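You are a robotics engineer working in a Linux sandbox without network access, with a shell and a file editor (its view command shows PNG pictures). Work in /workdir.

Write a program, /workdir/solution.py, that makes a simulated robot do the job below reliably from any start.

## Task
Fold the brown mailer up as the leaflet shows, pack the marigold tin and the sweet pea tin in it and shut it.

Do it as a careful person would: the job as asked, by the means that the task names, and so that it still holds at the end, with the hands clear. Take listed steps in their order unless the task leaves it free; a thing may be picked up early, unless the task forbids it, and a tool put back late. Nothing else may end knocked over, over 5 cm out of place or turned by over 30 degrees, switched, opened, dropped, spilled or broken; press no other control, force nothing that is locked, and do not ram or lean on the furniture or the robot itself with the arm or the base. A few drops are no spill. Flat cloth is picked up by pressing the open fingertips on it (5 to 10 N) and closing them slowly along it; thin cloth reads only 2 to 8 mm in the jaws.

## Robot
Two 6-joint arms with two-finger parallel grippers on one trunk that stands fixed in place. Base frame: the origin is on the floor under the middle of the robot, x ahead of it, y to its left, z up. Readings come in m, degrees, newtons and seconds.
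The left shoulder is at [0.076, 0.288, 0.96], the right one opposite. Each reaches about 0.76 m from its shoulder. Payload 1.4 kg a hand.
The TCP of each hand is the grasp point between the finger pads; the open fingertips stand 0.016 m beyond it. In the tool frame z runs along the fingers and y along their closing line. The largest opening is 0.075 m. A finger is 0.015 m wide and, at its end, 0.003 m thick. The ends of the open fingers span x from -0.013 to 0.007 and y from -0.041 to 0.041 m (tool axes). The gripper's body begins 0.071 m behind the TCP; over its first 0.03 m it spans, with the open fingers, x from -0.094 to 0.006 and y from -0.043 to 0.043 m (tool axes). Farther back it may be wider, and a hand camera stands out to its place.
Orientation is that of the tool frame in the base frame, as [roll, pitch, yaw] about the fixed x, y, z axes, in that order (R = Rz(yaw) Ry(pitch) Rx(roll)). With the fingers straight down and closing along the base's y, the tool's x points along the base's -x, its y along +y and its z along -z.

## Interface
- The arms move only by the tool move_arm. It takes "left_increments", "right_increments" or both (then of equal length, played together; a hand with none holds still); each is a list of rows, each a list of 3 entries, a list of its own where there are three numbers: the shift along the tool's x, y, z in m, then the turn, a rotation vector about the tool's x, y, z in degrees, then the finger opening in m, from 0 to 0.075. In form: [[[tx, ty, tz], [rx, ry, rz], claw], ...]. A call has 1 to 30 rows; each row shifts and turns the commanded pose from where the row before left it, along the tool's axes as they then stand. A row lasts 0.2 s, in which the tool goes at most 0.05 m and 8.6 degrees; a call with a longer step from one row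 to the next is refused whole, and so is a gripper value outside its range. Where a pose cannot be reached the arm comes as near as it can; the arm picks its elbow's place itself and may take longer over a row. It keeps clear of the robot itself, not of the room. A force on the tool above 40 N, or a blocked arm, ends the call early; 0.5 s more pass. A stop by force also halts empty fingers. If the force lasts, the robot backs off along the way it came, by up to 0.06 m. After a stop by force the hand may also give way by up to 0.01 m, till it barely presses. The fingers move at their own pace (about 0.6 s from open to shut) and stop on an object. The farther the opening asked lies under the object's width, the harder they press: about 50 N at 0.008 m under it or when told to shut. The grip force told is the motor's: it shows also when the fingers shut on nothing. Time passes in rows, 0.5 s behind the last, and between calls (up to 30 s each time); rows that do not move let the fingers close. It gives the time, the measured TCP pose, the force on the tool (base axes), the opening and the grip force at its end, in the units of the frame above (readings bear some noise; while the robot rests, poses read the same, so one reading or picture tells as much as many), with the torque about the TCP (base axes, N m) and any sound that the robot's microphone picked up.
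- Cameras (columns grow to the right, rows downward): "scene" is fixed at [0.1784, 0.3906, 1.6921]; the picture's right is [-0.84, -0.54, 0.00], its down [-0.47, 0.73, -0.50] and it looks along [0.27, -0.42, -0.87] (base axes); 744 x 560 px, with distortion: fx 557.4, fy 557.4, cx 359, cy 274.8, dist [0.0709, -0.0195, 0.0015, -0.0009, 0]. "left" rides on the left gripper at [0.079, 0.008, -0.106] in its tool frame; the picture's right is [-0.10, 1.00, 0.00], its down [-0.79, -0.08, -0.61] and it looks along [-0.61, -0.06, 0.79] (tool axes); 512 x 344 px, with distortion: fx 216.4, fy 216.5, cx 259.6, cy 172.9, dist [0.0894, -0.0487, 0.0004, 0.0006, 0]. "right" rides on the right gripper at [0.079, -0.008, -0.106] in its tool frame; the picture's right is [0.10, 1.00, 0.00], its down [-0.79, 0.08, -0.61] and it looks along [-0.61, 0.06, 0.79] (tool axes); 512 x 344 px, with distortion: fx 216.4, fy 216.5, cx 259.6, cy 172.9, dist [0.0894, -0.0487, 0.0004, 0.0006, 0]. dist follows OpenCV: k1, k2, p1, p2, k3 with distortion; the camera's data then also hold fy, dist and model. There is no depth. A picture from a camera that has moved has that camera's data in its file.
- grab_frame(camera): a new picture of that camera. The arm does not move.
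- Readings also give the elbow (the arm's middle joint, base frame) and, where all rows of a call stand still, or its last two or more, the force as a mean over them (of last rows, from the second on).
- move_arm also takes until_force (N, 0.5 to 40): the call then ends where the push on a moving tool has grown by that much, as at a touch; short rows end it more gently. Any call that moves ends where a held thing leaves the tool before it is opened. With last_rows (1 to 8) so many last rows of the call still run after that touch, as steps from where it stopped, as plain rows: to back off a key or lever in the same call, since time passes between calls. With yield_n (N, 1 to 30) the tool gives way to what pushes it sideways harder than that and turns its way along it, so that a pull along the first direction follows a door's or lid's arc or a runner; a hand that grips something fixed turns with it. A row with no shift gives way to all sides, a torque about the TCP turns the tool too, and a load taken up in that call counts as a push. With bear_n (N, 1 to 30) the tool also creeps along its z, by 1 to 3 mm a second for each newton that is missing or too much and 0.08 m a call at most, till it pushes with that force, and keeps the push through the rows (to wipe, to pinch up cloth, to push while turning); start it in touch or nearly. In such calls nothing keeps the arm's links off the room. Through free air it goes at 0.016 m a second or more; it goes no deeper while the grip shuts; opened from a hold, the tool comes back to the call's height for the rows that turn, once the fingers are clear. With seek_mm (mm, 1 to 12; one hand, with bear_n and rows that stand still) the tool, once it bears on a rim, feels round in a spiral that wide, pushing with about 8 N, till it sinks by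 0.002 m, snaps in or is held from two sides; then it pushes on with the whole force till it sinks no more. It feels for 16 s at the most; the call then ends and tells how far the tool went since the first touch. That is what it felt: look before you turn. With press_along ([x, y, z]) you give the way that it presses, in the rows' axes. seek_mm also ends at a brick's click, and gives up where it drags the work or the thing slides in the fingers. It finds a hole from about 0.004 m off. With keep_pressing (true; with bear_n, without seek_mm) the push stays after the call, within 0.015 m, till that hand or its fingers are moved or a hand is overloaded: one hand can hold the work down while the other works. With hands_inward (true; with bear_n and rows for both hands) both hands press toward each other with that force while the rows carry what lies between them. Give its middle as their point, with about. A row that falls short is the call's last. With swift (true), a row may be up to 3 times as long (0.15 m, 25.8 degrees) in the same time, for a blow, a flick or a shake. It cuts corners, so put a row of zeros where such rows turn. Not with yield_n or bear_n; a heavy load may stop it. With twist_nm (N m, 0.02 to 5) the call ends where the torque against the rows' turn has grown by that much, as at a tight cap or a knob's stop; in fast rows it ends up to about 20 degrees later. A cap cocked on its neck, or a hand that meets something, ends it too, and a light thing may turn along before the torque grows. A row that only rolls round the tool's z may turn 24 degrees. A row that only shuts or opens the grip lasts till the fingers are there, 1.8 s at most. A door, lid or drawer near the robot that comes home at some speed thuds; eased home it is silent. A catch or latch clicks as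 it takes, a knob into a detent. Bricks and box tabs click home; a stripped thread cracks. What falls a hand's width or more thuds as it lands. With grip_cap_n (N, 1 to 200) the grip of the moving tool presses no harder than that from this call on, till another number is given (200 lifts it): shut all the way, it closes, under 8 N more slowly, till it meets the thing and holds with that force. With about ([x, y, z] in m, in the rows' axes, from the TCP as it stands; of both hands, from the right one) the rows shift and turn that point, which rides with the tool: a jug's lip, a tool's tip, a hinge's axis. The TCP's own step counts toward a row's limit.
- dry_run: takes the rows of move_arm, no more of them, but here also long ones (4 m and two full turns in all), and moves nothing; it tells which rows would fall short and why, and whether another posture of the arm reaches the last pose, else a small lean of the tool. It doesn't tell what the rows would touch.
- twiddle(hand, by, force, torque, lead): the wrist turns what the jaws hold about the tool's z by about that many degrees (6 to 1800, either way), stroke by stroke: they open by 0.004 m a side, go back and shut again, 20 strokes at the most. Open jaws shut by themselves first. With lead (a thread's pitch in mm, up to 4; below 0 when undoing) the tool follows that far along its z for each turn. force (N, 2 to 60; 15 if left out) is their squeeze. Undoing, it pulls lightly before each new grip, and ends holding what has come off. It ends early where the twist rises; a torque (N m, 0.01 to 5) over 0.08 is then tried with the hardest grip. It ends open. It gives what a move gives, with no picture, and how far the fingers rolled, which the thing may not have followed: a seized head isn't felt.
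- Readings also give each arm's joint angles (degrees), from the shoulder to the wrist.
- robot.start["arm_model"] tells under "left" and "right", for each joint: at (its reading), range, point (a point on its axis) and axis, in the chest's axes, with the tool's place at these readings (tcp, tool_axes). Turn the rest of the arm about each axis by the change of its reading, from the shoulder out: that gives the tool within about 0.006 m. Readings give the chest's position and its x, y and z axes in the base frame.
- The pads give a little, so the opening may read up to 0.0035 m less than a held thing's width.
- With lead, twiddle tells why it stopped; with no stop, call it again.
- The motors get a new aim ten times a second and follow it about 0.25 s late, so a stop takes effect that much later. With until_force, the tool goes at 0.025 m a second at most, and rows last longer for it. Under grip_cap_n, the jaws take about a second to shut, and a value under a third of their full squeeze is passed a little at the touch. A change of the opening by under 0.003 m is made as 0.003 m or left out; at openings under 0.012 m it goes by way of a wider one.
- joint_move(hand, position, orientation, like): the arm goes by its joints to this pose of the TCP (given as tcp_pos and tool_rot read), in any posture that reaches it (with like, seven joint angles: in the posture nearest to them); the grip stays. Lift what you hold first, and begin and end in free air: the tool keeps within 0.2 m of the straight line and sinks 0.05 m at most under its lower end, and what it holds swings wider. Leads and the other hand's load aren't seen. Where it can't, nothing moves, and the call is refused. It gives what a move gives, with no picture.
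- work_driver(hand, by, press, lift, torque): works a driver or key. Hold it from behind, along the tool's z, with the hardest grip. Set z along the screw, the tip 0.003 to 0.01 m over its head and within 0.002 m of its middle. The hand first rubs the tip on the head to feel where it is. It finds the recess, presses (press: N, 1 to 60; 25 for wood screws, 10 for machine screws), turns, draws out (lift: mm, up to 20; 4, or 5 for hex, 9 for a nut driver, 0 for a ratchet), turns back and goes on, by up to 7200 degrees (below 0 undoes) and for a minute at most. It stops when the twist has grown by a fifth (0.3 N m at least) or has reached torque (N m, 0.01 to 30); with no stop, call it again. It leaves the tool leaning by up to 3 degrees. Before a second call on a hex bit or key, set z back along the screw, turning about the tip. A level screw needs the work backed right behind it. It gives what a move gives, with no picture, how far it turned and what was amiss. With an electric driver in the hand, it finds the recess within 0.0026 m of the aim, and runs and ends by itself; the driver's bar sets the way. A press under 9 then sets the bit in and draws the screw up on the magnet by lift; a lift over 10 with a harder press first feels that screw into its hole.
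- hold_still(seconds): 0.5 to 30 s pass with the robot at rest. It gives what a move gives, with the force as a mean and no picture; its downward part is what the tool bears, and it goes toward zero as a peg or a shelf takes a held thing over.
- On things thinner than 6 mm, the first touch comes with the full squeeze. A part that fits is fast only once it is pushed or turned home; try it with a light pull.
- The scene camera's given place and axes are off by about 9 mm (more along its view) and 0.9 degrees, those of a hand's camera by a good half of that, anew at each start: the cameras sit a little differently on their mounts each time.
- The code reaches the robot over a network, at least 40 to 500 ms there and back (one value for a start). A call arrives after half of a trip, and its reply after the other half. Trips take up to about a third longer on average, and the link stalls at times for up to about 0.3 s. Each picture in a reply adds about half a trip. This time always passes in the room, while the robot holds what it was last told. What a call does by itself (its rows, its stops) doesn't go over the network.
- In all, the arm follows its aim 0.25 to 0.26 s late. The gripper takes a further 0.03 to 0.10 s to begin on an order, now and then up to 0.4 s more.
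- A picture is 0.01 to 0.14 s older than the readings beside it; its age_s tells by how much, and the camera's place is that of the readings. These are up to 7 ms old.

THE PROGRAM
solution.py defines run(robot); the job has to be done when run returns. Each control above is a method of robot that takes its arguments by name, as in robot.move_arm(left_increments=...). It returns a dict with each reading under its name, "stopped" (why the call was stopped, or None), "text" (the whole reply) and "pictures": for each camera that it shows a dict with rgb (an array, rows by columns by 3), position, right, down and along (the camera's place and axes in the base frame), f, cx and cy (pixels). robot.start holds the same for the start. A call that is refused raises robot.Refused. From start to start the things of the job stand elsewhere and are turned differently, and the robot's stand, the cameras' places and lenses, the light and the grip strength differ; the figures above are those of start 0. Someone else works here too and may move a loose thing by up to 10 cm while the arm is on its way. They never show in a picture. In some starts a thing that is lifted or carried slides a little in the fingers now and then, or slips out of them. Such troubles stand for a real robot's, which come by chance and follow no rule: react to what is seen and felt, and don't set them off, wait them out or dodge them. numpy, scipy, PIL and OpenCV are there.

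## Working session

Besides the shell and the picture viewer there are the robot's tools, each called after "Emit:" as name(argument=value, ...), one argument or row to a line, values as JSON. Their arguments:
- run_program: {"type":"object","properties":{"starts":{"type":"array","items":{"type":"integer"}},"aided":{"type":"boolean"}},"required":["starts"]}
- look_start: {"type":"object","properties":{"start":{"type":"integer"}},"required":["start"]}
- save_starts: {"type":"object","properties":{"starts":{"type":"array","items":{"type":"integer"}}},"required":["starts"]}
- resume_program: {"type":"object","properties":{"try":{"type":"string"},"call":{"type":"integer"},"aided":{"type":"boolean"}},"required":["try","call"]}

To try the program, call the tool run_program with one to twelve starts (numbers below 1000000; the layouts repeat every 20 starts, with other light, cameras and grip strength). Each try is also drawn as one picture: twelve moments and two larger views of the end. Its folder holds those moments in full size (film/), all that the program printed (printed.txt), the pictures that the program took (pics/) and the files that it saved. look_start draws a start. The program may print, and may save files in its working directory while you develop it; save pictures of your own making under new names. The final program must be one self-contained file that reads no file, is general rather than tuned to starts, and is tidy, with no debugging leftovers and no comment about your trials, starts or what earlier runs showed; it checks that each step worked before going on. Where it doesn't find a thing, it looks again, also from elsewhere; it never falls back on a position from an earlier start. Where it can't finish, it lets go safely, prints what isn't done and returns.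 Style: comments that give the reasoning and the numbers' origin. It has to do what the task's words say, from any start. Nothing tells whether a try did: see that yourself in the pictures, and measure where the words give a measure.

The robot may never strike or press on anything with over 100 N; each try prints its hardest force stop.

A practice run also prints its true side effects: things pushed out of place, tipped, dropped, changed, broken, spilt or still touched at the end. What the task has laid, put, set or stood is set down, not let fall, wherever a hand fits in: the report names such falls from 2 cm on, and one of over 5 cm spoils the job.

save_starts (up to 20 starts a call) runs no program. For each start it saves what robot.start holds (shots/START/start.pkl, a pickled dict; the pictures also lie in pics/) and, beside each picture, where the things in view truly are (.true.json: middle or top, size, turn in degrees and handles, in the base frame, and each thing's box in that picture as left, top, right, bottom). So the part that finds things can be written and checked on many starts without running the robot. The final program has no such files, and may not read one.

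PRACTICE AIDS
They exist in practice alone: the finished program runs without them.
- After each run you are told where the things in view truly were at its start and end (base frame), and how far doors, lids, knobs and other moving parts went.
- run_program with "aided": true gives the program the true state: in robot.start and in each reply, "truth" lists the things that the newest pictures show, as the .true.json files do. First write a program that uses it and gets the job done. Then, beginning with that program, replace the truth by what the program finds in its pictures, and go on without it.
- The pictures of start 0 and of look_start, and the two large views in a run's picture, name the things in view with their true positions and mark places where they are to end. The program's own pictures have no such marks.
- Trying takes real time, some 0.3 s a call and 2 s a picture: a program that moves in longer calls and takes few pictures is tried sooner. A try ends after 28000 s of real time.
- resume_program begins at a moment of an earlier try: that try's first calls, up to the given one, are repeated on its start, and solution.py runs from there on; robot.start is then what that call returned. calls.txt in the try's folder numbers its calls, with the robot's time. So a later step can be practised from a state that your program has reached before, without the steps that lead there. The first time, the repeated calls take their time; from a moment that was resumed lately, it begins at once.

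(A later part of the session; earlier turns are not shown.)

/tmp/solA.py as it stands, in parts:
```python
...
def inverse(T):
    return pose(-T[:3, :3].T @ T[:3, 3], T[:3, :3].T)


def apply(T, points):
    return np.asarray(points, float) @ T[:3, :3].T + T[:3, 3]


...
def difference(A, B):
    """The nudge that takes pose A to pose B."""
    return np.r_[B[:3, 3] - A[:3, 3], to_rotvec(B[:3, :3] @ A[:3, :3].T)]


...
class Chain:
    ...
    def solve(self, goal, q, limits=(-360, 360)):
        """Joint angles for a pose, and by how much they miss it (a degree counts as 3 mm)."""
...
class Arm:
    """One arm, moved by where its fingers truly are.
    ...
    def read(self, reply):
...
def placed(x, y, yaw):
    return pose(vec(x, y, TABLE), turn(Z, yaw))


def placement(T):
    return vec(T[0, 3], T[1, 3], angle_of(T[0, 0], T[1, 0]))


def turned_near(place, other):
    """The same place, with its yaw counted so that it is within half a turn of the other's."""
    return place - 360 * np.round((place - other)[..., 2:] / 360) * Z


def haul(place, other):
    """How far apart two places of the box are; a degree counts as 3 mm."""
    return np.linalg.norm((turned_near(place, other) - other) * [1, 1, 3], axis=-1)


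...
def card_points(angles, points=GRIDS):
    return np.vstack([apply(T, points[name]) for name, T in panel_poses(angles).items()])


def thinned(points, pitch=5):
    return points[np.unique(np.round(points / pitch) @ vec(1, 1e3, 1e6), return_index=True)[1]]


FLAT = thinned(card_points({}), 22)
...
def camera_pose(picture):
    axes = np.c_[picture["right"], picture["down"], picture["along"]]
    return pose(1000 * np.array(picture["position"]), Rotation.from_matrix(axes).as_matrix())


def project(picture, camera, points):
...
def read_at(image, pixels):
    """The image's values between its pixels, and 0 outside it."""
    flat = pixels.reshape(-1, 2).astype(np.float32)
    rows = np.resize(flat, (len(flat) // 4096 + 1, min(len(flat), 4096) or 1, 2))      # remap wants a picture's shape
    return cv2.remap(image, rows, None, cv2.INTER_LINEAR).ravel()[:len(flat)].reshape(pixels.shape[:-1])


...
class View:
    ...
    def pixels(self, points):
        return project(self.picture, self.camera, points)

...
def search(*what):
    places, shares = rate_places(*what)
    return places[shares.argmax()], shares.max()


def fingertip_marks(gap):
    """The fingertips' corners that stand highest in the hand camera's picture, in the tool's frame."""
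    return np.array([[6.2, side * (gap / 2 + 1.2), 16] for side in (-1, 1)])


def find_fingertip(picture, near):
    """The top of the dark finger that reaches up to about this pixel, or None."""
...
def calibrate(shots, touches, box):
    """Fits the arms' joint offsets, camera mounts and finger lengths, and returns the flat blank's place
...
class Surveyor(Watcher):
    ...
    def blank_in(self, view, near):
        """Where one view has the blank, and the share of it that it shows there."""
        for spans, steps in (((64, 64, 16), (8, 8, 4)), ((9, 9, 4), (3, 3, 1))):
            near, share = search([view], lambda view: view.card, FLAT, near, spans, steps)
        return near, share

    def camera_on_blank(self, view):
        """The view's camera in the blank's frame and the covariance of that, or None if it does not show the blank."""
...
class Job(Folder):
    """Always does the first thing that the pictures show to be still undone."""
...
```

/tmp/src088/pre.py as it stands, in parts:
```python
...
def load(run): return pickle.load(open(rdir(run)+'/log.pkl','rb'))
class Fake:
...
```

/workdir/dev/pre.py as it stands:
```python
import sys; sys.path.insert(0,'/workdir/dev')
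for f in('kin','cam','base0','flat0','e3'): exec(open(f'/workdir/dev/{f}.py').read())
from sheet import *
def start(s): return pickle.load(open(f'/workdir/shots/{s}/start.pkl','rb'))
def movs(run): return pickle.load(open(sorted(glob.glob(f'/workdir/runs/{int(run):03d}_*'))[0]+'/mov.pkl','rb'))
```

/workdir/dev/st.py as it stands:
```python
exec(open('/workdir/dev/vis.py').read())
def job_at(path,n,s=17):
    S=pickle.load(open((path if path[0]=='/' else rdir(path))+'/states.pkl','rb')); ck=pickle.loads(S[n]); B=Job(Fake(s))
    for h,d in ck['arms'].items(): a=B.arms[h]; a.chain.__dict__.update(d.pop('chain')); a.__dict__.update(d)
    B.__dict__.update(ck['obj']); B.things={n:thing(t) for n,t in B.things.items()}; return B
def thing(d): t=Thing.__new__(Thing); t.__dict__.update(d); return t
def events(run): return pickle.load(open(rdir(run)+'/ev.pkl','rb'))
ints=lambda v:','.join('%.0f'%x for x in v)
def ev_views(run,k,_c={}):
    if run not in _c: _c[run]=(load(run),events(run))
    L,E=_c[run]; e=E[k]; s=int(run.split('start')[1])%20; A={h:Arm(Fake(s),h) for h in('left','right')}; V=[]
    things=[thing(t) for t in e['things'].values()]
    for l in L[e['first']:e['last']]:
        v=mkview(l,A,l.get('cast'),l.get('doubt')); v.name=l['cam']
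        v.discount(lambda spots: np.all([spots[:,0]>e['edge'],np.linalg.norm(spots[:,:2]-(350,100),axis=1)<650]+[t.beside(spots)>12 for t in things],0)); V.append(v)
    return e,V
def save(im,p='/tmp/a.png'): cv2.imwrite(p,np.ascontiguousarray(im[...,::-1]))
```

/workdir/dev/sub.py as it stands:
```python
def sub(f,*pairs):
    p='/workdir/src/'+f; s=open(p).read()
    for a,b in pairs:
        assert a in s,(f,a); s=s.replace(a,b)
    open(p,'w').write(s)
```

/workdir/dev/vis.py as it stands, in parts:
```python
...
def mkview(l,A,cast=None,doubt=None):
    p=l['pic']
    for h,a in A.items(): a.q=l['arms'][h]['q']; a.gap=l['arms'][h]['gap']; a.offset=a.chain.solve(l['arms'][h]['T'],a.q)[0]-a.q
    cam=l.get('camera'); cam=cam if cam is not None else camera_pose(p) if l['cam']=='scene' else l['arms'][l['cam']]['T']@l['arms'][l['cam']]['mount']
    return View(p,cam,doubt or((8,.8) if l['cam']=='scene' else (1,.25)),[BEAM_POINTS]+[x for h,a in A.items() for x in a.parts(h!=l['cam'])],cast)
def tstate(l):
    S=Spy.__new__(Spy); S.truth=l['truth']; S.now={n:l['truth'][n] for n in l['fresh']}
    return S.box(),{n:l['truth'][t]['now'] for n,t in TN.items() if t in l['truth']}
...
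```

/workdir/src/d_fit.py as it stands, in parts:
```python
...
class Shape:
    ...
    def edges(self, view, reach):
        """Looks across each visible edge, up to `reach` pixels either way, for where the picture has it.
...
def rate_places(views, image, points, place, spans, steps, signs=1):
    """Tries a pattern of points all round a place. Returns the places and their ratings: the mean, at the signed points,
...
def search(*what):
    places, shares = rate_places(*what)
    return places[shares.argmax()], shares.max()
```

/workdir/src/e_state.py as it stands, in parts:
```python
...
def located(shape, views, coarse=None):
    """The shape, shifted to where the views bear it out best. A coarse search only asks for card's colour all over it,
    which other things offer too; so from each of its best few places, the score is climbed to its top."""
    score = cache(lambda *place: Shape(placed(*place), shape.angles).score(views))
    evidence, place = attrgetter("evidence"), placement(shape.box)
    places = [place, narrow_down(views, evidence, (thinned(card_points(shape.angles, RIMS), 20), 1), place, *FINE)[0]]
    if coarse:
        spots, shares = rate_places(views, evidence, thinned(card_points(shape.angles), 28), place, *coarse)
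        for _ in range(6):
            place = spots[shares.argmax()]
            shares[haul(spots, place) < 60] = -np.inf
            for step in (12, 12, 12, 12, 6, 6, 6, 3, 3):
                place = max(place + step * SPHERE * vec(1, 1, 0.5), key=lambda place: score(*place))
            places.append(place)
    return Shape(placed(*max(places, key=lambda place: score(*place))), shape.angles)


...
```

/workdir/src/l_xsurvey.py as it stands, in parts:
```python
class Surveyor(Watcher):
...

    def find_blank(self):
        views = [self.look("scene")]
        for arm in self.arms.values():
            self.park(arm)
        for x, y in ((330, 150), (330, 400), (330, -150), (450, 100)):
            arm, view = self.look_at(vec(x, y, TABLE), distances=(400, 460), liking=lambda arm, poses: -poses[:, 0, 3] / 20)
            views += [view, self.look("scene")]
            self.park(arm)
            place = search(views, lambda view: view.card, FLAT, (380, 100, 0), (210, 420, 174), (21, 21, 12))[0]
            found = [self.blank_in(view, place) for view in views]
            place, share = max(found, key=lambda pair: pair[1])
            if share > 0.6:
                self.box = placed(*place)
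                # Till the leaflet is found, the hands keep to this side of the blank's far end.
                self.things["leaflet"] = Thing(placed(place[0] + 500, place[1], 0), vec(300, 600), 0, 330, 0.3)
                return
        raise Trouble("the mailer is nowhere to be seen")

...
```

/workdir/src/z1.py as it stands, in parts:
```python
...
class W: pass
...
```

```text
DONE 977 calls, cpu 323 again: {'rfw': 2, 'pspt': 2} help 0

start 72: the program ran to its end; ended at 2841 s after 972 calls; force stops 0; side effects: none; picture: runs/089_start72/film.png
truly, at the start (base frame, m): brown mailer middle [0.324, -0.018, 0.741], turned -109.0 degrees; marigold tin middle [0.374, -0.239, 0.764], turned -141.0 degrees; brown mailer inside top [0.328, -0.019, 0.742], turned -109.0 degrees; sweet pea tin middle [0.437, -0.306, 0.764], turned -133.0 degrees; brown mailer front wall middle [0.249, 0.008, 0.741], turned to 0.0 degrees (shut 90.0, open 0.0); brown mailer left front ear middle [0.286, 0.108, 0.741], turned to -0.0 degrees (shut 90.0, open 0.0); brown mailer left outer wall middle [0.361, 0.088, 0.741], turned to -0.0 degrees (shut 90.0, open 0.0); brown mailer left wall top middle [0.37, 0.114, 0.741], turned to 0.0 degrees (shut 90.0, open 0.0); brown mailer right front ear middle [0.215, -0.093, 0.741], turned to -0.0 degrees (shut 90.0, open 0.0); brown mailer left inner wall middle [0.379, 0.141, 0.741], turned to 0.0 degrees (shut 90.0, open 0.0); brown mailer back wall middle [0.399, -0.044, 0.741], turned to -0.0 degrees (shut 90.0, open 0.0); brown mailer right outer wall middle [0.287, -0.124, 0.741], turned to -0.0 degrees (shut 90.0, open 0.0); brown mailer left back ear middle [0.433, 0.057, 0.741], turned to 0.0 degrees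 (shut 90.0, open 0.0); brown mailer right wall top middle [0.277, -0.15, 0.741], turned to 0.0 degrees (shut 90.0, open 0.0); brown mailer right back ear middle [0.362, -0.144, 0.741], turned to 0.0 degrees (shut 90.0, open 0.0); seed tin board middle [0.406, -0.272, 0.745], turned -137.0 degrees
truly, at the end (base frame, m): seed tin board middle [0.406, -0.272, 0.745], turned -137.0 degrees; yellow t-shirt middle [0.66, -0.456, 0.768], its own corners (two of the hem, then the upper outer ends) [[0.597, -0.438, 0.742], [0.625, -0.525, 0.742], [0.656, -0.552, 0.741], [0.616, -0.374, 0.741]], the middle of its top edge [0.759, -0.477, 0.742], 20% lying open; brown mailer right wall top middle [0.262, 0.153, 0.793], turned to 87.4 degrees (shut 90.0, open 0.0); brown mailer right outer wall middle [0.26, 0.155, 0.767], turned to 89.5 degrees (shut 90.0, open 0.0); brown mailer right inner wall middle [0.263, 0.151, 0.768], turned to 92.4 degrees (shut 90.0, open 0.0); brown mailer right lid wing middle [0.269, 0.147, 0.772], turned to 98.0 degrees (shut 90.0, open 0.0); brown mailer front wall middle [0.359, 0.132, 0.767], turned to 89.5 degrees (shut 90.0, open 0.0); brown mailer tuck flap middle [0.357, 0.131, 0.766], turned to 88.2 degrees (shut 90.0, open 0.0)
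truly, parts that move: brown mailer front wall turns from 90 (shut) to 0 (open) degrees: 0 at the start, 0 to 159.3 on the way, 89.5 at the end; brown mailer left front ear turns from 90 (shut) to 0 (open) degrees: -0 at the start, -64.9 to 163.4 on the way, 89.5 at the end; brown mailer left outer wall turns from 90 (shut) to 0 (open) degrees: -0 at the start, -0.1 to 90.5 on the way, 89.5 at the end; brown mailer left wall top turns from 90 (shut) to 0 (open) degrees: 0 at the start, 0 to 103.1 on the way, 87.6 at the end; brown mailer right front ear turns from 90 (shut) to 0 (open) degrees: -0 at the start, -52.4 to 160.4 on the way, 89.5 at the end; brown mailer left inner wall turns from 90 (shut) to 0 (open) degrees: 0 at the start, -0.4 to 107.5 on the way, 91.9 at the end; brown mailer back wall turns from 90 (shut) to 0 (open) degrees: -0 at the start, -0.1 to 163.2 on the way, 91 at the end; brown mailer right outer wall turns from 90 (shut) to 0 (open) degrees: -0 at the start, -0.1 to 90.5 on the way, 89.5 at the end
DONE 972 calls, cpu 337 again: {'flw': 2, 'frw': 2} help 0

start 74: the program ran to its end; ended at 2578 s after 915 calls; force stops 1, the hardest at 40 N; side effects: none; picture: runs/089_start74/film.png
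truly, at the start (base frame, m): brown mailer middle [0.327, 0.211, 0.741], turned -87.0 degrees; marigold tin middle [0.34, -0.239, 0.764], turned -46.0 degrees; brown mailer inside top [0.331, 0.211, 0.742], turned -87.0 degrees; sweet pea tin middle [0.402, -0.171, 0.764], turned -38.0 degrees; brown mailer right front ear middle [0.254, 0.101, 0.741], turned to -0.0 degrees (shut 90.0, open 0.0); brown mailer right outer wall middle [0.332, 0.099, 0.741], turned to -0.0 degrees (shut 90.0, open 0.0); brown mailer front wall middle [0.247, 0.208, 0.741], turned to 0.0 degrees (shut 90.0, open 0.0); brown mailer right wall top middle [0.333, 0.071, 0.741], turned to 0.0 degrees (shut 90.0, open 0.0); brown mailer right inner wall middle [0.334, 0.043, 0.741], turned to 0.0 degrees (shut 90.0, open 0.0); brown mailer right back ear middle [0.409, 0.108, 0.741], turned to 0.0 degrees (shut 90.0, open 0.0); brown mailer back wall middle [0.406, 0.215, 0.741], turned to -0.0 degrees (shut 90.0, open 0.0); brown mailer left front ear middle [0.244, 0.314, 0.741], turned to -0.0 degrees (shut 90.0, open 0.0); brown mailer left outer wall middle [0.321, 0.323, 0.741], turned to -0.0 degrees (shut 90.0, open 0.0); brown mailer right lid wing middle [0.491, 0.122, 0.741], turned to 0.0 degrees (shut 90.0, open 0.0); brown mailer left back ear middle [0.399, 0.321, 0.741], turned to 0.0 degrees (shut 90.0, open 0.0); brown mailer left wall top middle [0.32, 0.351, 0.741], turned to 0.0 degrees (shut 90.0, open 0.0)
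truly, at the end (base frame, m): seed tin board middle [0.371, -0.205, 0.745], turned -42.0 degrees; brown mailer left wall top middle [0.314, 0.146, 0.793], turned to 88.2 degrees (shut 90.0, open 0.0); yellow t-shirt middle [0.66, -0.356, 0.768], its own corners (two of the hem, then the upper outer ends) [[0.597, -0.338, 0.742], [0.626, -0.425, 0.742], [0.656, -0.452, 0.741], [0.616, -0.274, 0.741]], the middle of its top edge [0.76, -0.377, 0.742], 20% lying open; brown mailer left outer wall middle [0.313, 0.148, 0.767], turned to 89.5 degrees (shut 90.0, open 0.0); brown mailer left lid wing middle [0.316, 0.137, 0.772], turned to 98.0 degrees (shut 90.0, open 0.0)
truly, parts that move: brown mailer right front ear turns from 90 (shut) to 0 (open) degrees: -0 at the start, -73.1 to 156.5 on the way, 89.5 at the end; brown mailer right outer wall turns from 90 (shut) to 0 (open) degrees: -0 at the start, -0.1 to 90.5 on the way, 89.5 at the end; brown mailer front wall turns from 90 (shut) to 0 (open) degrees: 0 at the start, 0 to 162.8 on the way, 89.2 at the end; brown mailer right wall top turns from 90 (shut) to 0 (open) degrees: 0 at the start, -0.5 to 103 on the way, 88.7 at the end; brown mailer right inner wall turns from 90 (shut) to 0 (open) degrees: 0 at the start, -0.3 to 106.1 on the way, 91.4 at the end; brown mailer right back ear turns from 90 (shut) to 0 (open) degrees: 0 at the start, -72.5 to 159.8 on the way, 89.5 at the end; brown mailer back wall turns from 90 (shut) to 0 (open) degrees: -0 at the start, -0 to 162.7 on the way, 91.2 at the end; brown mailer left front ear turns from 90 (shut) to 0 (open) degrees: -0 at the start, -73.1 to 165.4 on the way, 89.5 at the end
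DONE 915 calls, cpu 295 again: {'rfw': 2} help 0

start 75: the program ran to its end; ended at 3453 s after 1268 calls; force stops 1, the hardest at 40 N; side effects: none; picture: runs/089_start75/film.png
truly, at the start (base frame, m): brown mailer middle [0.392, 0.082, 0.741], turned -122.0 degrees; marigold tin middle [0.423, -0.194, 0.764], turned -116.0 degrees; brown mailer inside top [0.395, 0.08, 0.742], turned -122.0 degrees; sweet pea tin middle [0.508, -0.228, 0.764], turned -108.0 degrees; brown mailer right front ear middle [0.269, 0.034, 0.741], turned to -0.0 degrees (shut 90.0, open 0.0); brown mailer front wall middle [0.325, 0.125, 0.741], turned to 0.0 degrees (shut 90.0, open 0.0); brown mailer right outer wall middle [0.332, -0.012, 0.741], turned to -0.0 degrees (shut 90.0, open 0.0); brown mailer right wall top middle [0.317, -0.036, 0.741], turned to 0.0 degrees (shut 90.0, open 0.0); brown mailer right inner wall middle [0.302, -0.06, 0.741], turned to 0.0 degrees (shut 90.0, open 0.0); brown mailer left front ear middle [0.383, 0.214, 0.741], turned to -0.0 degrees (shut 90.0, open 0.0); brown mailer right back ear middle [0.401, -0.049, 0.741], turned to 0.0 degrees (shut 90.0, open 0.0); brown mailer back wall middle [0.459, 0.04, 0.741], turned to -0.0 degrees (shut 90.0, open 0.0); brown mailer left outer wall middle [0.452, 0.177, 0.741], turned to -0.0 degrees (shut 90.0, open 0.0); brown mailer left wall top middle [0.467, 0.201, 0.741], turned to 0.0 degrees (shut 90.0, open 0.0); brown mailer left back ear middle [0.515, 0.131, 0.741], turned to 0.0 degrees (shut 90.0, open 0.0); brown mailer left inner wall middle [0.482, 0.224, 0.741], turned to 0.0 degrees (shut 90.0, open 0.0)
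truly, at the end (base frame, m): seed tin board middle [0.466, -0.211, 0.745], turned -112.0 degrees
truly, parts that move: brown mailer right front ear turns from 90 (shut) to 0 (open) degrees: -0 at the start, -52.1 to 158.5 on the way, 89.5 at the end; brown mailer front wall turns from 90 (shut) to 0 (open) degrees: 0 at the start, 0 to 156.5 on the way, 89.7 at the end; brown mailer right outer wall turns from 90 (shut) to 0 (open) degrees: -0 at the start, -0.1 to 90.5 on the way, 89.5 at the end; brown mailer right wall top turns from 90 (shut) to 0 (open) degrees: 0 at the start, -0.4 to 103.4 on the way, 87.8 at the end; brown mailer right inner wall turns from 90 (shut) to 0 (open) degrees: 0 at the start, -0.6 to 96.8 on the way, 92.4 at the end; brown mailer left front ear turns from 90 (shut) to 0 (open) degrees: -0 at the start, -55 to 165.8 on the way, 89.5 at the end; brown mailer right back ear turns from 90 (shut) to 0 (open) degrees: 0 at the start, -73.5 to 162.7 on the way, 89.5 at the end; brown mailer back wall turns from 90 (shut) to 0 (open) degrees: -0 at the start, -0.1 to 163.1 on the way, 90.8 at the end
DONE 1268 calls, cpu 461 again: {'plif': 2, 'pff': 2, 'ptf': 2, 'rfw': 3, 'frbei': 2, 'flw': 2, 'frw': 4} help 0

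start 78: the program ran to its end; ended at 2947 s after 1043 calls; force stops 0; side effects: none; picture: runs/089_start78/film.png
truly, at the start (base frame, m): brown mailer middle [0.259, 0.19, 0.741], turned -73.0 degrees; marigold tin middle [0.341, -0.149, 0.764], turned -130.0 degrees; brown mailer inside top [0.262, 0.191, 0.742], turned -73.0 degrees; sweet pea tin middle [0.415, -0.203, 0.764], turned -122.0 degrees; brown mailer back wall middle [0.335, 0.213, 0.741], turned to -0.0 degrees (shut 90.0, open 0.0); brown mailer right outer wall middle [0.291, 0.082, 0.741], turned to -0.0 degrees (shut 90.0, open 0.0); brown mailer right back ear middle [0.364, 0.11, 0.741], turned to 0.0 degrees (shut 90.0, open 0.0); brown mailer front wall middle [0.183, 0.167, 0.741], turned to 0.0 degrees (shut 90.0, open 0.0); brown mailer right wall top middle [0.299, 0.055, 0.741], turned to 0.0 degrees (shut 90.0, open 0.0); brown mailer right front ear middle [0.215, 0.065, 0.741], turned to -0.0 degrees (shut 90.0, open 0.0); brown mailer right inner wall middle [0.307, 0.029, 0.741], turned to 0.0 degrees (shut 90.0, open 0.0); brown mailer lid middle [0.41, 0.235, 0.741], turned to -0.0 degrees (shut 90.0, open 0.0); brown mailer left outer wall middle [0.226, 0.297, 0.741], turned to -0.0 degrees (shut 90.0, open 0.0); brown mailer left back ear middle [0.303, 0.314, 0.741], turned to 0.0 degrees (shut 90.0, open 0.0); brown mailer right lid wing middle [0.439, 0.143, 0.741], turned to 0.0 degrees (shut 90.0, open 0.0); brown mailer left wall top middle [0.218, 0.324, 0.741], turned to 0.0 degrees (shut 90.0, open 0.0)
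truly, at the end (base frame, m): brown mailer middle [0.341, 0.058, 0.741], turned 150.0 degrees; seed tin board middle [0.378, -0.176, 0.745], turned -126.0 degrees; brown mailer right front ear middle [0.284, 0.126, 0.766], turned to 89.5 degrees (shut 90.0, open 0.0)
truly, parts that move: brown mailer back wall turns from 90 (shut) to 0 (open) degrees: -0 at the start, -0.1 to 163.3 on the way, 90.8 at the end; brown mailer right outer wall turns from 90 (shut) to 0 (open) degrees: -0 at the start, -0.1 to 90.5 on the way, 89.5 at the end; brown mailer right back ear turns from 90 (shut) to 0 (open) degrees: 0 at the start, -73.3 to 157.5 on the way, 89.5 at the end; brown mailer front wall turns from 90 (shut) to 0 (open) degrees: 0 at the start, 0 to 163.2 on the way, 89.7 at the end; brown mailer right wall top turns from 90 (shut) to 0 (open) degrees: 0 at the start, -0.4 to 102 on the way, 87.5 at the end; brown mailer right front ear turns from 90 (shut) to 0 (open) degrees: -0 at the start, -74.2 to 160.2 on the way, 89.5 at the end; brown mailer right inner wall turns from 90 (shut) to 0 (open) degrees: 0 at the start, -0.2 to 106 on the way, 92.3 at the end; brown mailer lid turns from 90 (shut) to 0 (open) degrees: -0 at the start, -51.8 to 91.5 on the way, 91.5 at the end
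DONE 1043 calls, cpu 358 again: {'prif': 2, 'pmt': 3, 'pspt': 2} help 0

start 79: the program ran to its end; ended at 3415 s after 1159 calls; force stops 1, the hardest at 40 N; side effects: none; picture: runs/089_start79/film.png
truly, at the start (base frame, m): brown mailer middle [0.475, 0.219, 0.741], turned -94.0 degrees; marigold tin middle [0.554, -0.193, 0.764], turned -7.0 degrees; brown mailer inside top [0.479, 0.218, 0.742], turned -94.0 degrees; sweet pea tin middle [0.559, -0.102, 0.764], turned 1.0 degrees; brown mailer front wall middle [0.396, 0.225, 0.741], turned to 0.0 degrees (shut 90.0, open 0.0); brown mailer right front ear middle [0.389, 0.118, 0.741], turned to -0.0 degrees (shut 90.0, open 0.0); brown mailer left front ear middle [0.405, 0.331, 0.741], turned to -0.0 degrees (shut 90.0, open 0.0); brown mailer right outer wall middle [0.466, 0.107, 0.741], turned to -0.0 degrees (shut 90.0, open 0.0); brown mailer left outer wall middle [0.483, 0.33, 0.741], turned to -0.0 degrees (shut 90.0, open 0.0); brown mailer right wall top middle [0.464, 0.079, 0.741], turned to 0.0 degrees (shut 90.0, open 0.0); brown mailer left wall top middle [0.485, 0.358, 0.741], turned to 0.0 degrees (shut 90.0, open 0.0); brown mailer right inner wall middle [0.462, 0.051, 0.741], turned to 0.0 degrees (shut 90.0, open 0.0); brown mailer left inner wall middle [0.488, 0.386, 0.741], turned to 0.0 degrees (shut 90.0, open 0.0); brown mailer back wall middle [0.554, 0.213, 0.741], turned to -0.0 degrees (shut 90.0, open 0.0); brown mailer right back ear middle [0.544, 0.106, 0.741], turned to 0.0 degrees (shut 90.0, open 0.0); brown mailer left back ear middle [0.561, 0.319, 0.741], turned to 0.0 degrees (shut 90.0, open 0.0)
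truly, at the end (base frame, m): brown mailer middle [0.382, 0.058, 0.741], turned 79.0 degrees; brown mailer right wall top middle [0.398, 0.14, 0.793], turned to 88.2 degrees (shut 90.0, open 0.0); brown mailer right outer wall middle [0.399, 0.142, 0.767], turned to 89.5 degrees (shut 90.0, open 0.0); brown mailer right lid wing middle [0.397, 0.131, 0.772], turned to 98.7 degrees (shut 90.0, open 0.0)
truly, parts that move: brown mailer front wall turns from 90 (shut) to 0 (open) degrees: 0 at the start, 0 to 162.4 on the way, 89.5 at the end; brown mailer right front ear turns from 90 (shut) to 0 (open) degrees: -0 at the start, -71.4 to 164.4 on the way, 89.5 at the end; brown mailer left front ear turns from 90 (shut) to 0 (open) degrees: -0 at the start, -71.4 to 162.8 on the way, 89.5 at the end; brown mailer right outer wall turns from 90 (shut) to 0 (open) degrees: -0 at the start, -0.1 to 90.5 on the way, 89.5 at the end; brown mailer left outer wall turns from 90 (shut) to 0 (open) degrees: -0 at the start, -0.1 to 90.5 on the way, 89.5 at the end; brown mailer right wall top turns from 90 (shut) to 0 (open) degrees: 0 at the start, -0.7 to 89.1 on the way, 88.2 at the end; brown mailer left wall top turns from 90 (shut) to 0 (open) degrees: 0 at the start, -0.3 to 101.4 on the way, 87.5 at the end; brown mailer right inner wall turns from 90 (shut) to 0 (open) degrees: 0 at the start, -0.4 to 101.3 on the way, 91 at the end
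DONE 1159 calls, cpu 322 again: {'prif': 2, 'pff': 2, 'rfw': 3, 'sl': 3} help 0
```

```bash
cd /workdir; for s in 60 61; do cat runs/089_start$s/out.txt; done; tail -4 runs/089_start62/story.txt | cut -c1-500; echo; tail -12 runs/089_start63/story.txt | cut -c1-420; for s in 68 69 71 72 74 75 78 79; do echo "== $s"; grep -E '!|aim|\*' runs/089_start$s/story.txt | cut -c1-330; done
```

```text
Looking again: the pictures of the flat mailer do not agree with each other.
Looking again: the pictures of the flat mailer do not agree with each other.
Looking again: the pictures of the flat mailer do not agree with each other.
Looking again: the pictures of the flat mailer do not agree with each other.
Looking again: the mailer is nowhere to be seen.
Looking again: the mailer is nowhere to be seen.
Looking again: the mailer is nowhere to be seen.
Looking again: the mailer is nowhere to be seen.
790 frw ;to 325,120,-75 ;l 0~5 ;82 0.69 | ;r 65~5 ;85 0.65 rw=97 |
834 bt ;l 60 ;88 0.72 l=-24 t=50 |
861 pmt ;r 27 ;tin 409,-46 ;! the marigold tin was missed ['pack'] ;90 0.18** rw=81 | d262,73,149 TILT54
STOP the pictures do not show how the box stands

866 bt ;r 40 ;92 0.72 l=-24 t=51 |
895 pmt ;r 0 ;tin 414,-241 ;tin -30,1 ;95 0.69 |
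929 pspt ;r 27 ;tin 490,-188 ;aim 97 0.46/237 4 ;tin 47,6 ;98 0.68 |
963 ll ;r 40 ;100 0.74 l=2 lt=57 lw=96 |
977 ll ;r 40 ;102 0.75 |
989 ll ;to 400,-30,45 ;r 10 ;104 0.74 | ;r 20 ;106 0.74 |
1019 ll ;to 375,60,120 ;r 40 ;108 0.72 | ;l 20 ;110 0.83 |
1047 ll ;to 375,0,135 ;l 0 ;112 0.74 | ;l 20 ;114 0.72 lw=93 |
1074 ll ;to 375,60,150 ;l 0 ;116 0.68 | ;l 10 ;118 0.72 |
1103 ll ;to 375,0,165 ;l 0 ;120 0.76 | ;l 20 ;122 0.71 |
1130 ll ;to 375,60,-180 ;l 0 ;124 0.70 | ;l 20 ;126 0.73 | lo+45 li+62
STOP 8 attempts to lower the lid have failed
== 68
607 rlfi ;l 24 ;! the left arm stopped: stopped in row 6 (right hand): the force on the tool passed its limit at 40 N (the readi ['roll_flap', 'play', 'move'] ;62 0.75 lo=90 lt=83 li=96 | li-28 lfe+8
== 69
880 bt ;l 60 ;aim 91 0.48/44 5 ;92 0.80 l=-19 t=47 |
906 pmt ;r 27 ;tin 430,-238 ;aim 94 0.78/208 9 ;tin -41,10 ;95 0.75 |
== 71
827 pspt ;to 350,-30,-135 ;l 0 ;86 0.71 | ;r 0 ;tin None ;! the sweet pea tin is not where it was ['pack', 'reach_for'] ;88 0.64* t=40 | slid94 ;tin None ;tin 483,-183 ;tin 491,-182
867 pspt ;to 375,-30,-150 ;l 0 ;90 0.70 | ;r 0 ;tin 489,-181 ;aim 92 0.69/196 9 ;tin 30,-2 ;93 0.73 |
== 72
== 74
246 rfw ;r 10 ;! the right arm stopped: row 9 (row 9: the arm would meet the other arm;short by 0.006 m and 0.0 degrees) ['raise_wall', 'overfold', 'play'] ;19 0.91 f=62 | slid53
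565 rlfi ;l 24 ;[click, click] ;! the left arm stopped: stopped in row 1 (right hand): the force on the tool passed its limit at 40 N (the readi ['roll_flap', 'let_go', 'play'] ;58 0.79 lo=90 lt=88 li=92 |
651 rrfi ;to 425,30,-90 ;l 0 ;67 0.81 rfe=86 | ;r 30 ;aim 69 0.62/134 8 ;[click, click] ;70 0.76 ro=90 rt=89 ri=92 rbe=90 |
745 frw ;to 350,60,-75 ;l 0~5 ;77 0.78 | ;r 50~5 ;aim 79 0.86/154 9 ;80 0.81 rw=98 |
843 pspt ;r 27 ;tin 392,-184 ;aim 88 0.73/270 10 ;tin 42,4 ;89 0.80 |
== 75
186 pff ;l 0 ;! the left arm stopped: stopped in row 2 (left hand): the force on the tool passed its limit at 40 N (the readin ['prise', 'play', 'move'] ;12 0.90 |
305 rfw ;to 450,150,-60 ;l 20 ;24 0.87 b=86 t=20 | ;r 0 ;! the right arm stopped: row 7 (row 7: the arm would meet the other arm;short by 0.005 m and 1.0 degrees) ['raise_wall', 'overfold', 'play'] ;27 0.80 f=33 | slid14
346 rfw ;to 475,120,-60 ;l 10 ;29 0.81 | ;to 475,150,-45 ;l 10 ;31 0.81 | ;r 0 ;! the right arm stopped: row 8 (row 8: the arm would meet the other arm;short by 0.005 m and 1.0 degrees) ['raise_wall', 'overfold', 'play'] ;34 0.84 f=58 |
445 flbei ;l 5 ;42 0.70* f=78 b=78 lfe=-22 lbe=88 rfe=-20 rbe=-34 | t+33 TILT1 slid72
538 frbei ;r 5 ;aim 51 0.50/193 9 ;52 0.83 b=73 rbe=76 |
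998 frw ;to 375,90,75 ;l 0~5 ;104 0.81 l=0 | ;l 50~5 ;aim 105 0.51/193 9 ;aim 106 0.72/127 11 ;107 0.79 l=4 |
== 78
829 pmt ;r 27 ;aim 86 0.10/259 36 ;! the box is not where it was ['begin', 'begin', 'aim_at_box'] ;87 0.80 |
842 pmt ;r 27 ;tin 355,-149 ;aim 89 0.21/176 43 ;! the box is not where it was ['pack', 'aim_at_box', 'event'] ;90 0.81 | ;tin 399,-104 ;tin 395,-88
936 pspt ;r 0 ;aim 96 0.02/278 122 ;! the box is not where it was ['begin', 'begin', 'aim_at_box'] ;97 0.77 l=-28 t=78 | t-29 slid19
== 79
151 pff ;to 475,240,165 ;l 24 ;8 0.91 | slid91 ;l 0 ;! the left arm stopped: stopped in row 1 (left hand): the force on the tool passed its limit at 40 N (the readin ['prise', 'play', 'move'] ;10 0.89 |
401 rfw ;r 10 ;! the right arm stopped: row 28 (row 28: the arm would meet the other arm;short by 0.012 m and 2.0 degrees) ['begin', 'begin', 'come'] ;36 0.80 |
1078 sl ;to 450,60,120 ;to 450,60,120 ;to 450,30,60 ;l 0~12 ;aim 115 0.61/236 14 ;116 0.72* t=41 | slid84 ;l 40~12 ;aim 117 0.39/97 3 ;! the box is not where it was ['begin', 'begin', 'aim_at_box'] ;118 0.82 |
1114 sl ;l 30 ;! the left arm stopped: row 20 (row 20: the arm would meet the other arm;short by 0.01 m and 2.0 degrees) ['begin', 'begin', 'come'] ;120 0.80 |
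```

```bash
cd /workdir; cat > /tmp/t.py <<'E'
exec(open('/workdir/dev/st.py').read())
L=load('089_start60'); L2=load('089_start61')
ims=[cv2.resize(l['pic']['rgb'],(400,270)) for l in L[:8]+L2[:4]]
save(np.vstack([np.hstack(ims[k:k+4]) for k in (0,4,8)]))
for l in L[:12]+L2[:4]: print(l['n'],l['cam'],np.round(l['cast'],2),l['pic']['rgb'].mean().round())
E
python3 /tmp/t.py
```

```text
1 scene [0.1 0. ] 120.0
7 left [ 0. -0.] 129.0
8 scene [0.1 0. ] 122.0
11 left [ 0. -0.] 131.0
14 left [ 0. -0.] 136.0
17 left [ 0. -0.] 155.0
19 left [ 0. -0.] 147.0
21 left [ 0. -0.] 141.0
23 left [ 0. -0.] 110.0
25 left [ 0. -0.] 133.0
27 left [ 0. -0.] 151.0
28 scene [0.1 0. ] 123.0
1 scene [-0. -0.] 94.0
7 left [0.1 0. ] 138.0
8 scene [-0. -0.] 105.0
11 left [0.1 0. ] 144.0
```

View /tmp/a.png

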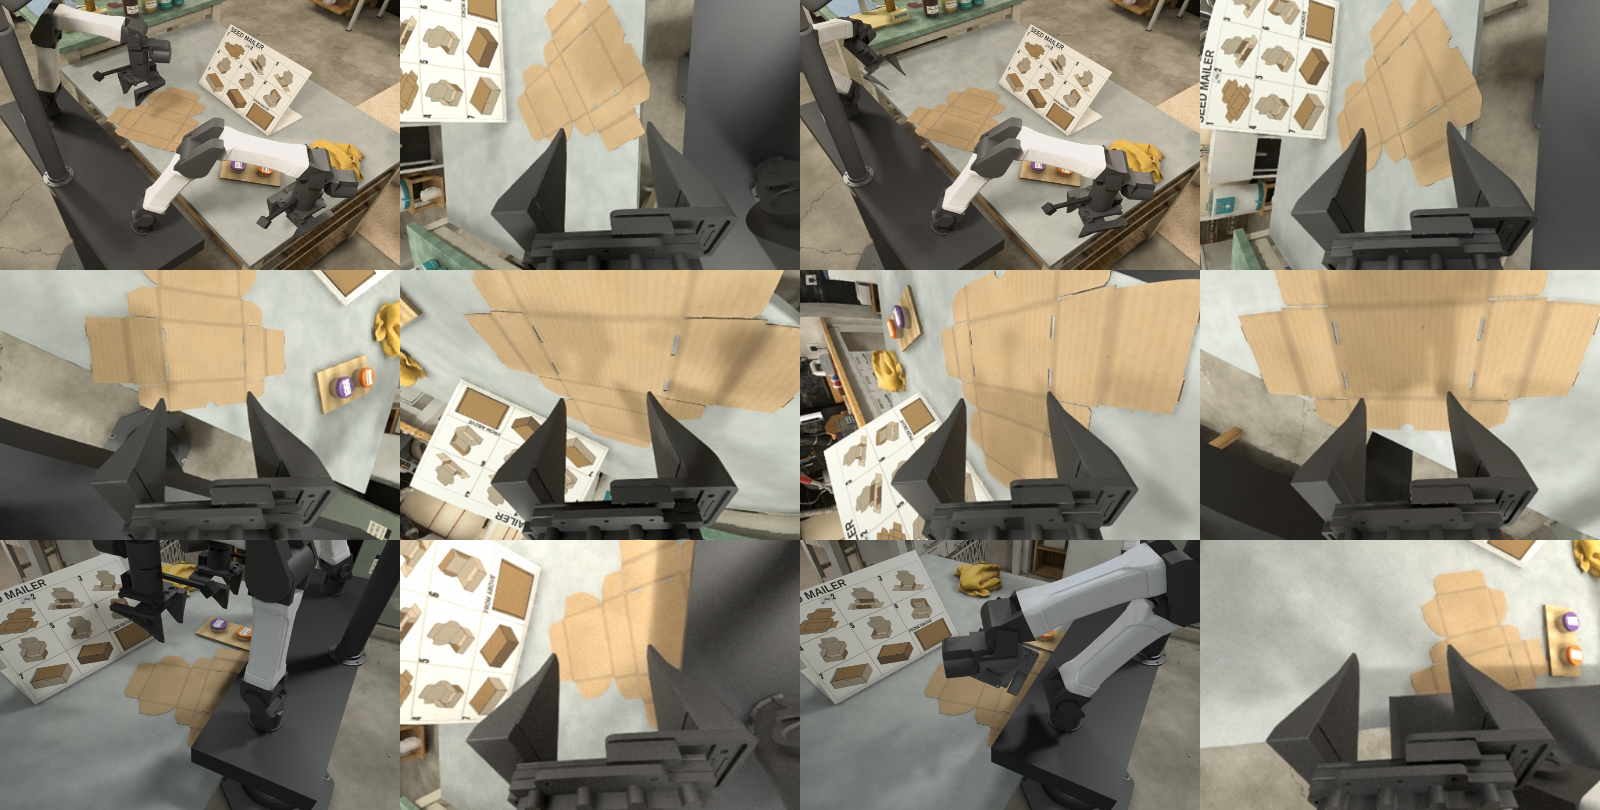

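```bash
cd /workdir; cat src/pre.py | head -20; cat > /tmp/t.py <<'E'
exec(open('/workdir/dev/st.py').read())
L=load('089_start60'); B=Job(Fake(0)); A=B.arms; arm=A['left']
box,_=tstate(L[1]); print('true',ints(placement(box)))
V=[mkview(l,A,l.get('cast'),l.get('doubt')) for l in L[:3]]
place=search(V, lambda view: view.card, FLAT, (380, 100, 0), (210, 420, 174), (21, 21, 12))[0]; print(place,[B.blank_in(v,place) for v in V])
B.box=placed(*max([B.blank_in(v,place) for v in V],key=lambda p:p[1])[0]); shots=[]
arm.given_mount=L[1]['arms']['left']['mount']; arm.mount=arm.given_mount
for l in L[3:11]:
    view=mkview(l,{h:Arm(Fake(0),h) for h in A},l.get('cast'),l.get('doubt')); q=l['arms']['left']['q']
    q=arm.chain.solve(camera_pose(l['pic'])@inverse(arm.given_mount),q)[0]
    pl,share=B.blank_in(view,placement(B.box)); seen=B.camera_on_blank(view); ag=W.agree if 'W' in globals() else None
    if not seen: print(l['n'],'unseen',ints(pl),share); continue
    weights = np.linalg.inv(np.linalg.cholesky(seen[1] + np.diag(np.repeat((1, 0.3), 3) ** 2)))
    marks = fingertip_marks(75.); pixels = [find_fingertip(view.picture, near) for near in project(view.picture, arm.mount, marks)]; found=[p is not None for p in pixels]
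    shots.append((arm,q,seen[0],weights,marks[found],np.reshape(list(compress(pixels,found)),(-1,2)),view.picture))
    B.box,misses=calibrate(shots,[],B.box)
    print(l['n'],ints(pl),'%.2f'%share,'cam-true',ints(difference(camera_pose(l['pic']),box@seen[0])),'misses',ints(misses),'off',arm.offset.round(1),ints(placement(B.box)))
E
python3 /tmp/t.py
```

```text
import sys,glob,json; sys.path.insert(0,'/workdir/dev')
for f in sorted(glob.glob('/workdir/src/[a-w]_*.py'))+['/workdir/src/x_dev.py']: exec(compile(open(f).read(),f,'exec'))
from sheet import sheet
def start(s): return pickle.load(open(f'/workdir/shots/{s}/start.pkl','rb'))
def rdir(run): return sorted(glob.glob(f'/workdir/runs/{int(run):03d}_*'))[0] if str(run).isdigit() else sorted(glob.glob(f'/workdir/runs/{run}*'))[0]
def movs(run): return pickle.load(open(rdir(run)+'/mov.pkl','rb'))
def load(run): return pickle.load(open(rdir(run)+'/log.pkl','rb'))
class Fake:
    def __init__(s,n): s.start=start(n)
def truths(s):
    T={}
    for f in glob.glob(f'/workdir/shots/{s}/pics/*.true.json'):
        t=json.load(open(f))
        for x in (t if isinstance(t,list) else t.get('things',t)): T[x['name']]=x
    return T
def true_box(T): m=T['brown mailer']; return placed(m['centre'][0]*1e3,m['centre'][1]*1e3,m['yaw'])
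true 374,116,-60
[401. 121.  66.] [(array([401., 108.,  70.]), np.float32(0.6033323)), (array([420., 113.,  63.]), np.float32(0.5366371)), (array([401., 110.,  70.]), np.float32(0.60534835))]
11 unseen 417,147,62 0.47917458
14 unseen 406,105,67 0.46322784
17 unseen 466,158,75 0.5809272
19 unseen 460,163,75 0.5386528
21 unseen 452,78,55 0.3930502
23 unseen 409,152,80 0.44022372
25 unseen 451,161,64 0.4593303
27 unseen 427,141,55 0.47054583
```

```bash
cd /workdir; cat > /tmp/t.py <<'E'
exec(open('/workdir/dev/st.py').read())
ims=[]
for run,s in(('089_start60',0),('089_start61',1)):
    L=load(run); A=Job(Fake(s)).arms; box,_=tstate(L[1])
    for l in L[:4]:
        v=mkview(l,A,l.get('cast'),l.get('doubt')); p=v.pixels(apply(box,FLAT))
        print(l['cam'],np.round(l['cast'],3),'card %.2f known %.2f'%(read_at(v.card,p).mean(),read_at(v.known,p).mean()),'warm',np.percentile(read_at(v.warmth,p),[25,50,75]).round(2),'light',np.percentile(read_at(v.light,p),[25,50,75]).round(2))
        im=np.dstack([np.uint8(127+127*v.card)]*3)
        for q in p: cv2.circle(im,(int(q[0]),int(q[1])),1,(255,0,0),-1)
        ims.append(cv2.resize(im,(400,270)))
save(np.vstack([np.hstack(ims[:4]),np.hstack(ims[4:])]))
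E
python3 /tmp/t.py
```

```text
scene [0.1 0. ] card 0.48 known 0.87 warm [0.  0.4 0.4] light [-0.2 -0.1 -0.1]
left [ 0. -0.] card 0.46 known 0.91 warm [0.1 0.4 0.4] light [-0.2 -0.1 -0.1]
scene [0.1 0. ] card 0.46 known 0.89 warm [0.  0.4 0.4] light [-0.2 -0.1 -0.1]
left [ 0. -0.] card 0.36 known 0.86 warm [0.  0.4 0.4] light [-0.2 -0.1 -0.1]
scene [-0. -0.] card 0.48 known 0.60 warm [-0.   0.4  0.4] light [-0.9 -0.2 -0.1]
left [0.1 0. ] card 0.53 known 0.66 warm [0.  0.4 0.4] light [-0.9 -0.2 -0.2]
scene [-0. -0.] card 0.28 known 0.39 warm [-0.   0.   0.4] light [-1.2 -0.8 -0.1]
left [0.1 0. ] card 0.47 known 0.70 warm [0.  0.4 0.4] light [-0.9 -0.3 -0.2]
```

View /tmp/a.png

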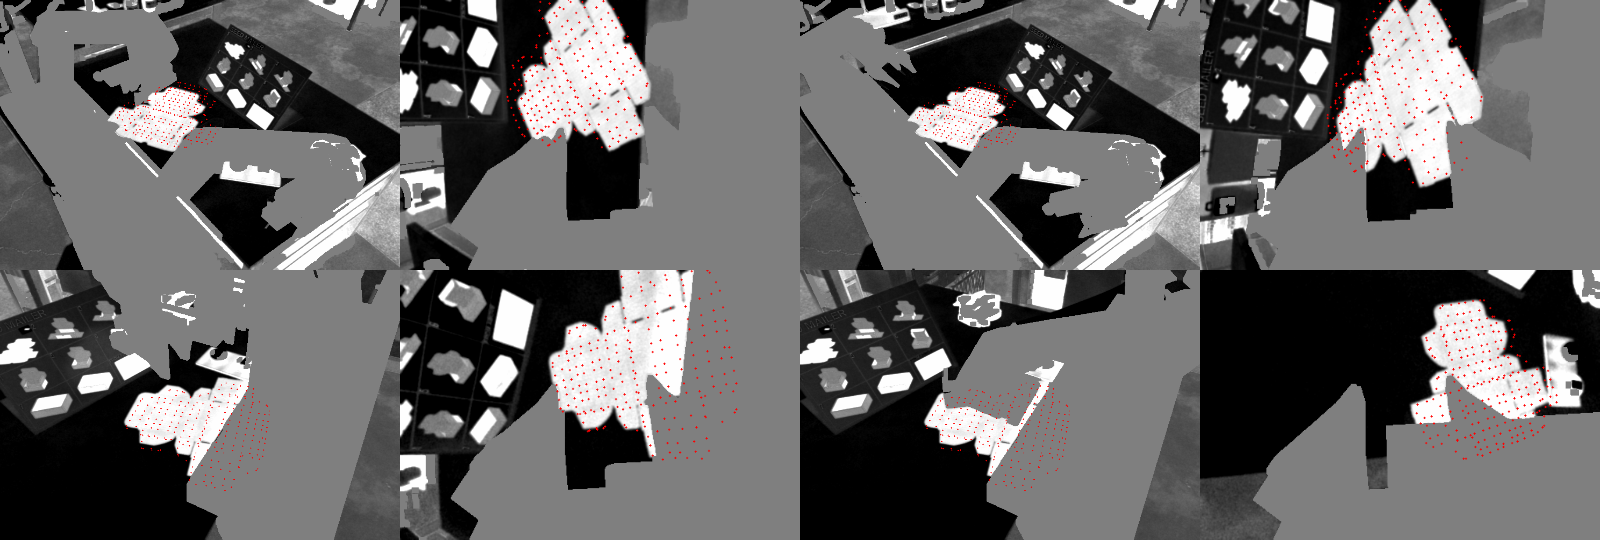

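```bash
cd /workdir; python3 - <<'E'
exec(open('/workdir/dev/sub.py').read())
sub('d_fit.py',('''    return places[shares.argmax()], shares.max()
''','''    return places[shares.argmax()], shares.max()


def best_few(places, shares, count):
    """The best rated places that are well apart."""
    for _ in range(count):
        place = places[shares.argmax()]
        shares = np.where(haul(places, place) < 60, -np.inf, shares)
        yield place
'''))
sub('e_state.py',('''        spots, shares = rate_places(views, evidence, thinned(card_points(shape.angles), 28), place, *coarse)
        for _ in range(6):
            place = spots[shares.argmax()]
            shares[haul(spots, place) < 60] = -np.inf
''','''        for place in best_few(*rate_places(views, evidence, thinned(card_points(shape.angles), 28), places[0], *coarse), 6):
'''))
sub('l_xsurvey.py',('''    def find_blank(self):
''','''    def find_blank(self):
        """Each camera is still some cm off in its own way, and the blank looks much the same when turned by a third.
        So its likeliest places are tried in each view by itself, and the best must be borne out by the edges."""
'''),
('''            place = search(views, lambda view: view.card, FLAT, (380, 100, 0), (210, 420, 174), (21, 21, 12))[0]
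            found = [self.blank_in(view, place) for view in views]
            place, share = max(found, key=lambda pair: pair[1])
            if share > 0.6:
                self.box = placed(*place)
''','''            places = best_few(*rate_places(views, attrgetter("card"), FLAT, (380, 100, 0), (210, 420, 174), (21, 21, 12)), 10)
            found = max(([(*self.blank_in(view, place), view) for view in views] for place in places),
                        key=lambda found: sum(map(itemgetter(1), found)))
            place, share, view = max(found, key=itemgetter(1))
            self.box = placed(*place)
            if share > 0.4 and self.camera_on_blank(copy(view)):
'''))
E
cat > /tmp/t.py <<'E'
exec(open('/workdir/dev/st.py').read())
import sys
runs=[d.split('/')[-1] for d in sorted(glob.glob('/workdir/runs/08[789]_start*'))][int(sys.argv[1])::2]
for run in runs:
    s=int(run.split('start')[1])%20; L=load(run)
    if L[0]['n']!=1: continue
    B=Job(Fake(s)); box,_=tstate(L[1]); views=[mkview(l,B.arms,l.get('cast'),l.get('doubt')) for l in L[:3]]; t=time.time()
    places = best_few(*rate_places(views, attrgetter("card"), FLAT, (380, 100, 0), (210, 420, 174), (21, 21, 12)), 10)
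    F=[[(*B.blank_in(view, place), view) for view in views] for place in places]; key=lambda found: sum(map(itemgetter(1), found)); F.sort(key=key,reverse=True)
    place, share, view = max(F[0], key=itemgetter(1)); B.box=placed(*place); ok=B.camera_on_blank(copy(view))
    wrong=[f for f in F if abs(turned_near(f[0][0],place)[2]-place[2])>30]
    w=max(wrong[0],key=itemgetter(1)) if wrong else None
    if w: B.box=placed(*w[0]); wok=B.camera_on_blank(copy(w[2]))
    print(run[-2:],ints(placement(inverse(box)@placed(*place))),'%.2f %.2f'%(share,key(F[0])),bool(ok),'| wrong %.2f %s'%(key(wrong[0]),bool(wok)) if w else '',end=' ;; ')
E
export OMP_NUM_THREADS=1; (python3 /tmp/t.py 0 > /tmp/o0 & python3 /tmp/t.py 1 > /tmp/o1; wait); cat /tmp/o0 /tmp/o1
```

```text
21 26,-16,0 0.78 1.81 True | wrong 1.54 False ;; 23 -8,13,0 0.80 2.10 True | wrong 1.87 False ;; 39 -25,27,5 0.82 2.40 True | wrong 2.05 False ;; 40 -4,-2,1 0.82 2.22 True | wrong 2.00 False ;; 42 17,-7,2 0.63 1.76 True | wrong 1.59 False ;; 44 -36,10,0 0.91 2.40 True | wrong 2.00 False ;; 46 -21,5,1 0.81 2.07 True | wrong 1.78 False ;; 50 19,6,1 0.66 1.87 True | wrong 1.73 False ;; 56 -3,-8,0 0.79 2.11 True | wrong 1.85 False ;; 60 -12,-49,6 0.63 1.75 True | wrong 1.75 False ;; 62 -27,-13,-1 0.65 1.84 True | wrong 1.66 False ;; 68 -14,17,-0 0.83 2.03 True | wrong 1.73 False ;; 71 22,6,3 0.74 2.09 True | wrong 1.80 False ;; 74 -2,-2,2 0.73 2.04 True | wrong 1.77 False ;; 78 12,3,0 0.72 1.74 True | wrong 1.62 False ;; 22 -38,57,1 0.81 1.77 True | wrong 1.61 False ;; 32 -8,-8,0 0.81 1.46 True | wrong 1.28 False ;; t6 -38,-15,-1 0.74 1.62 True | wrong 1.38 False ;; 41 3,-2,0 0.61 1.71 True | wrong 1.53 False ;; 43 17,35,-1 0.64 1.74 True | wrong 1.61 False ;; 45 23,33,1 0.89 1.87 True | wrong 1.66 False ;; 47 14,1,2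 0.70 2.05 True | wrong 1.81 False ;; 53 9,12,1 0.77 2.13 True | wrong 1.83 False ;; 59 -8,38,-2 0.74 1.99 True | wrong 1.80 False ;; 61 22,10,1 0.57 1.46 True | wrong 1.31 False ;; 63 21,13,-2 0.67 1.88 True | wrong 1.78 False ;; 69 -7,9,1 0.80 1.85 True | wrong 1.62 False ;; 72 24,4,1 0.69 1.63 True | wrong 1.55 False ;; 75 16,11,-0 0.86 2.38 True | wrong 1.89 False ;; 79 4,39,-4 0.75 2.18 True | wrong 1.95 False ;; 
```

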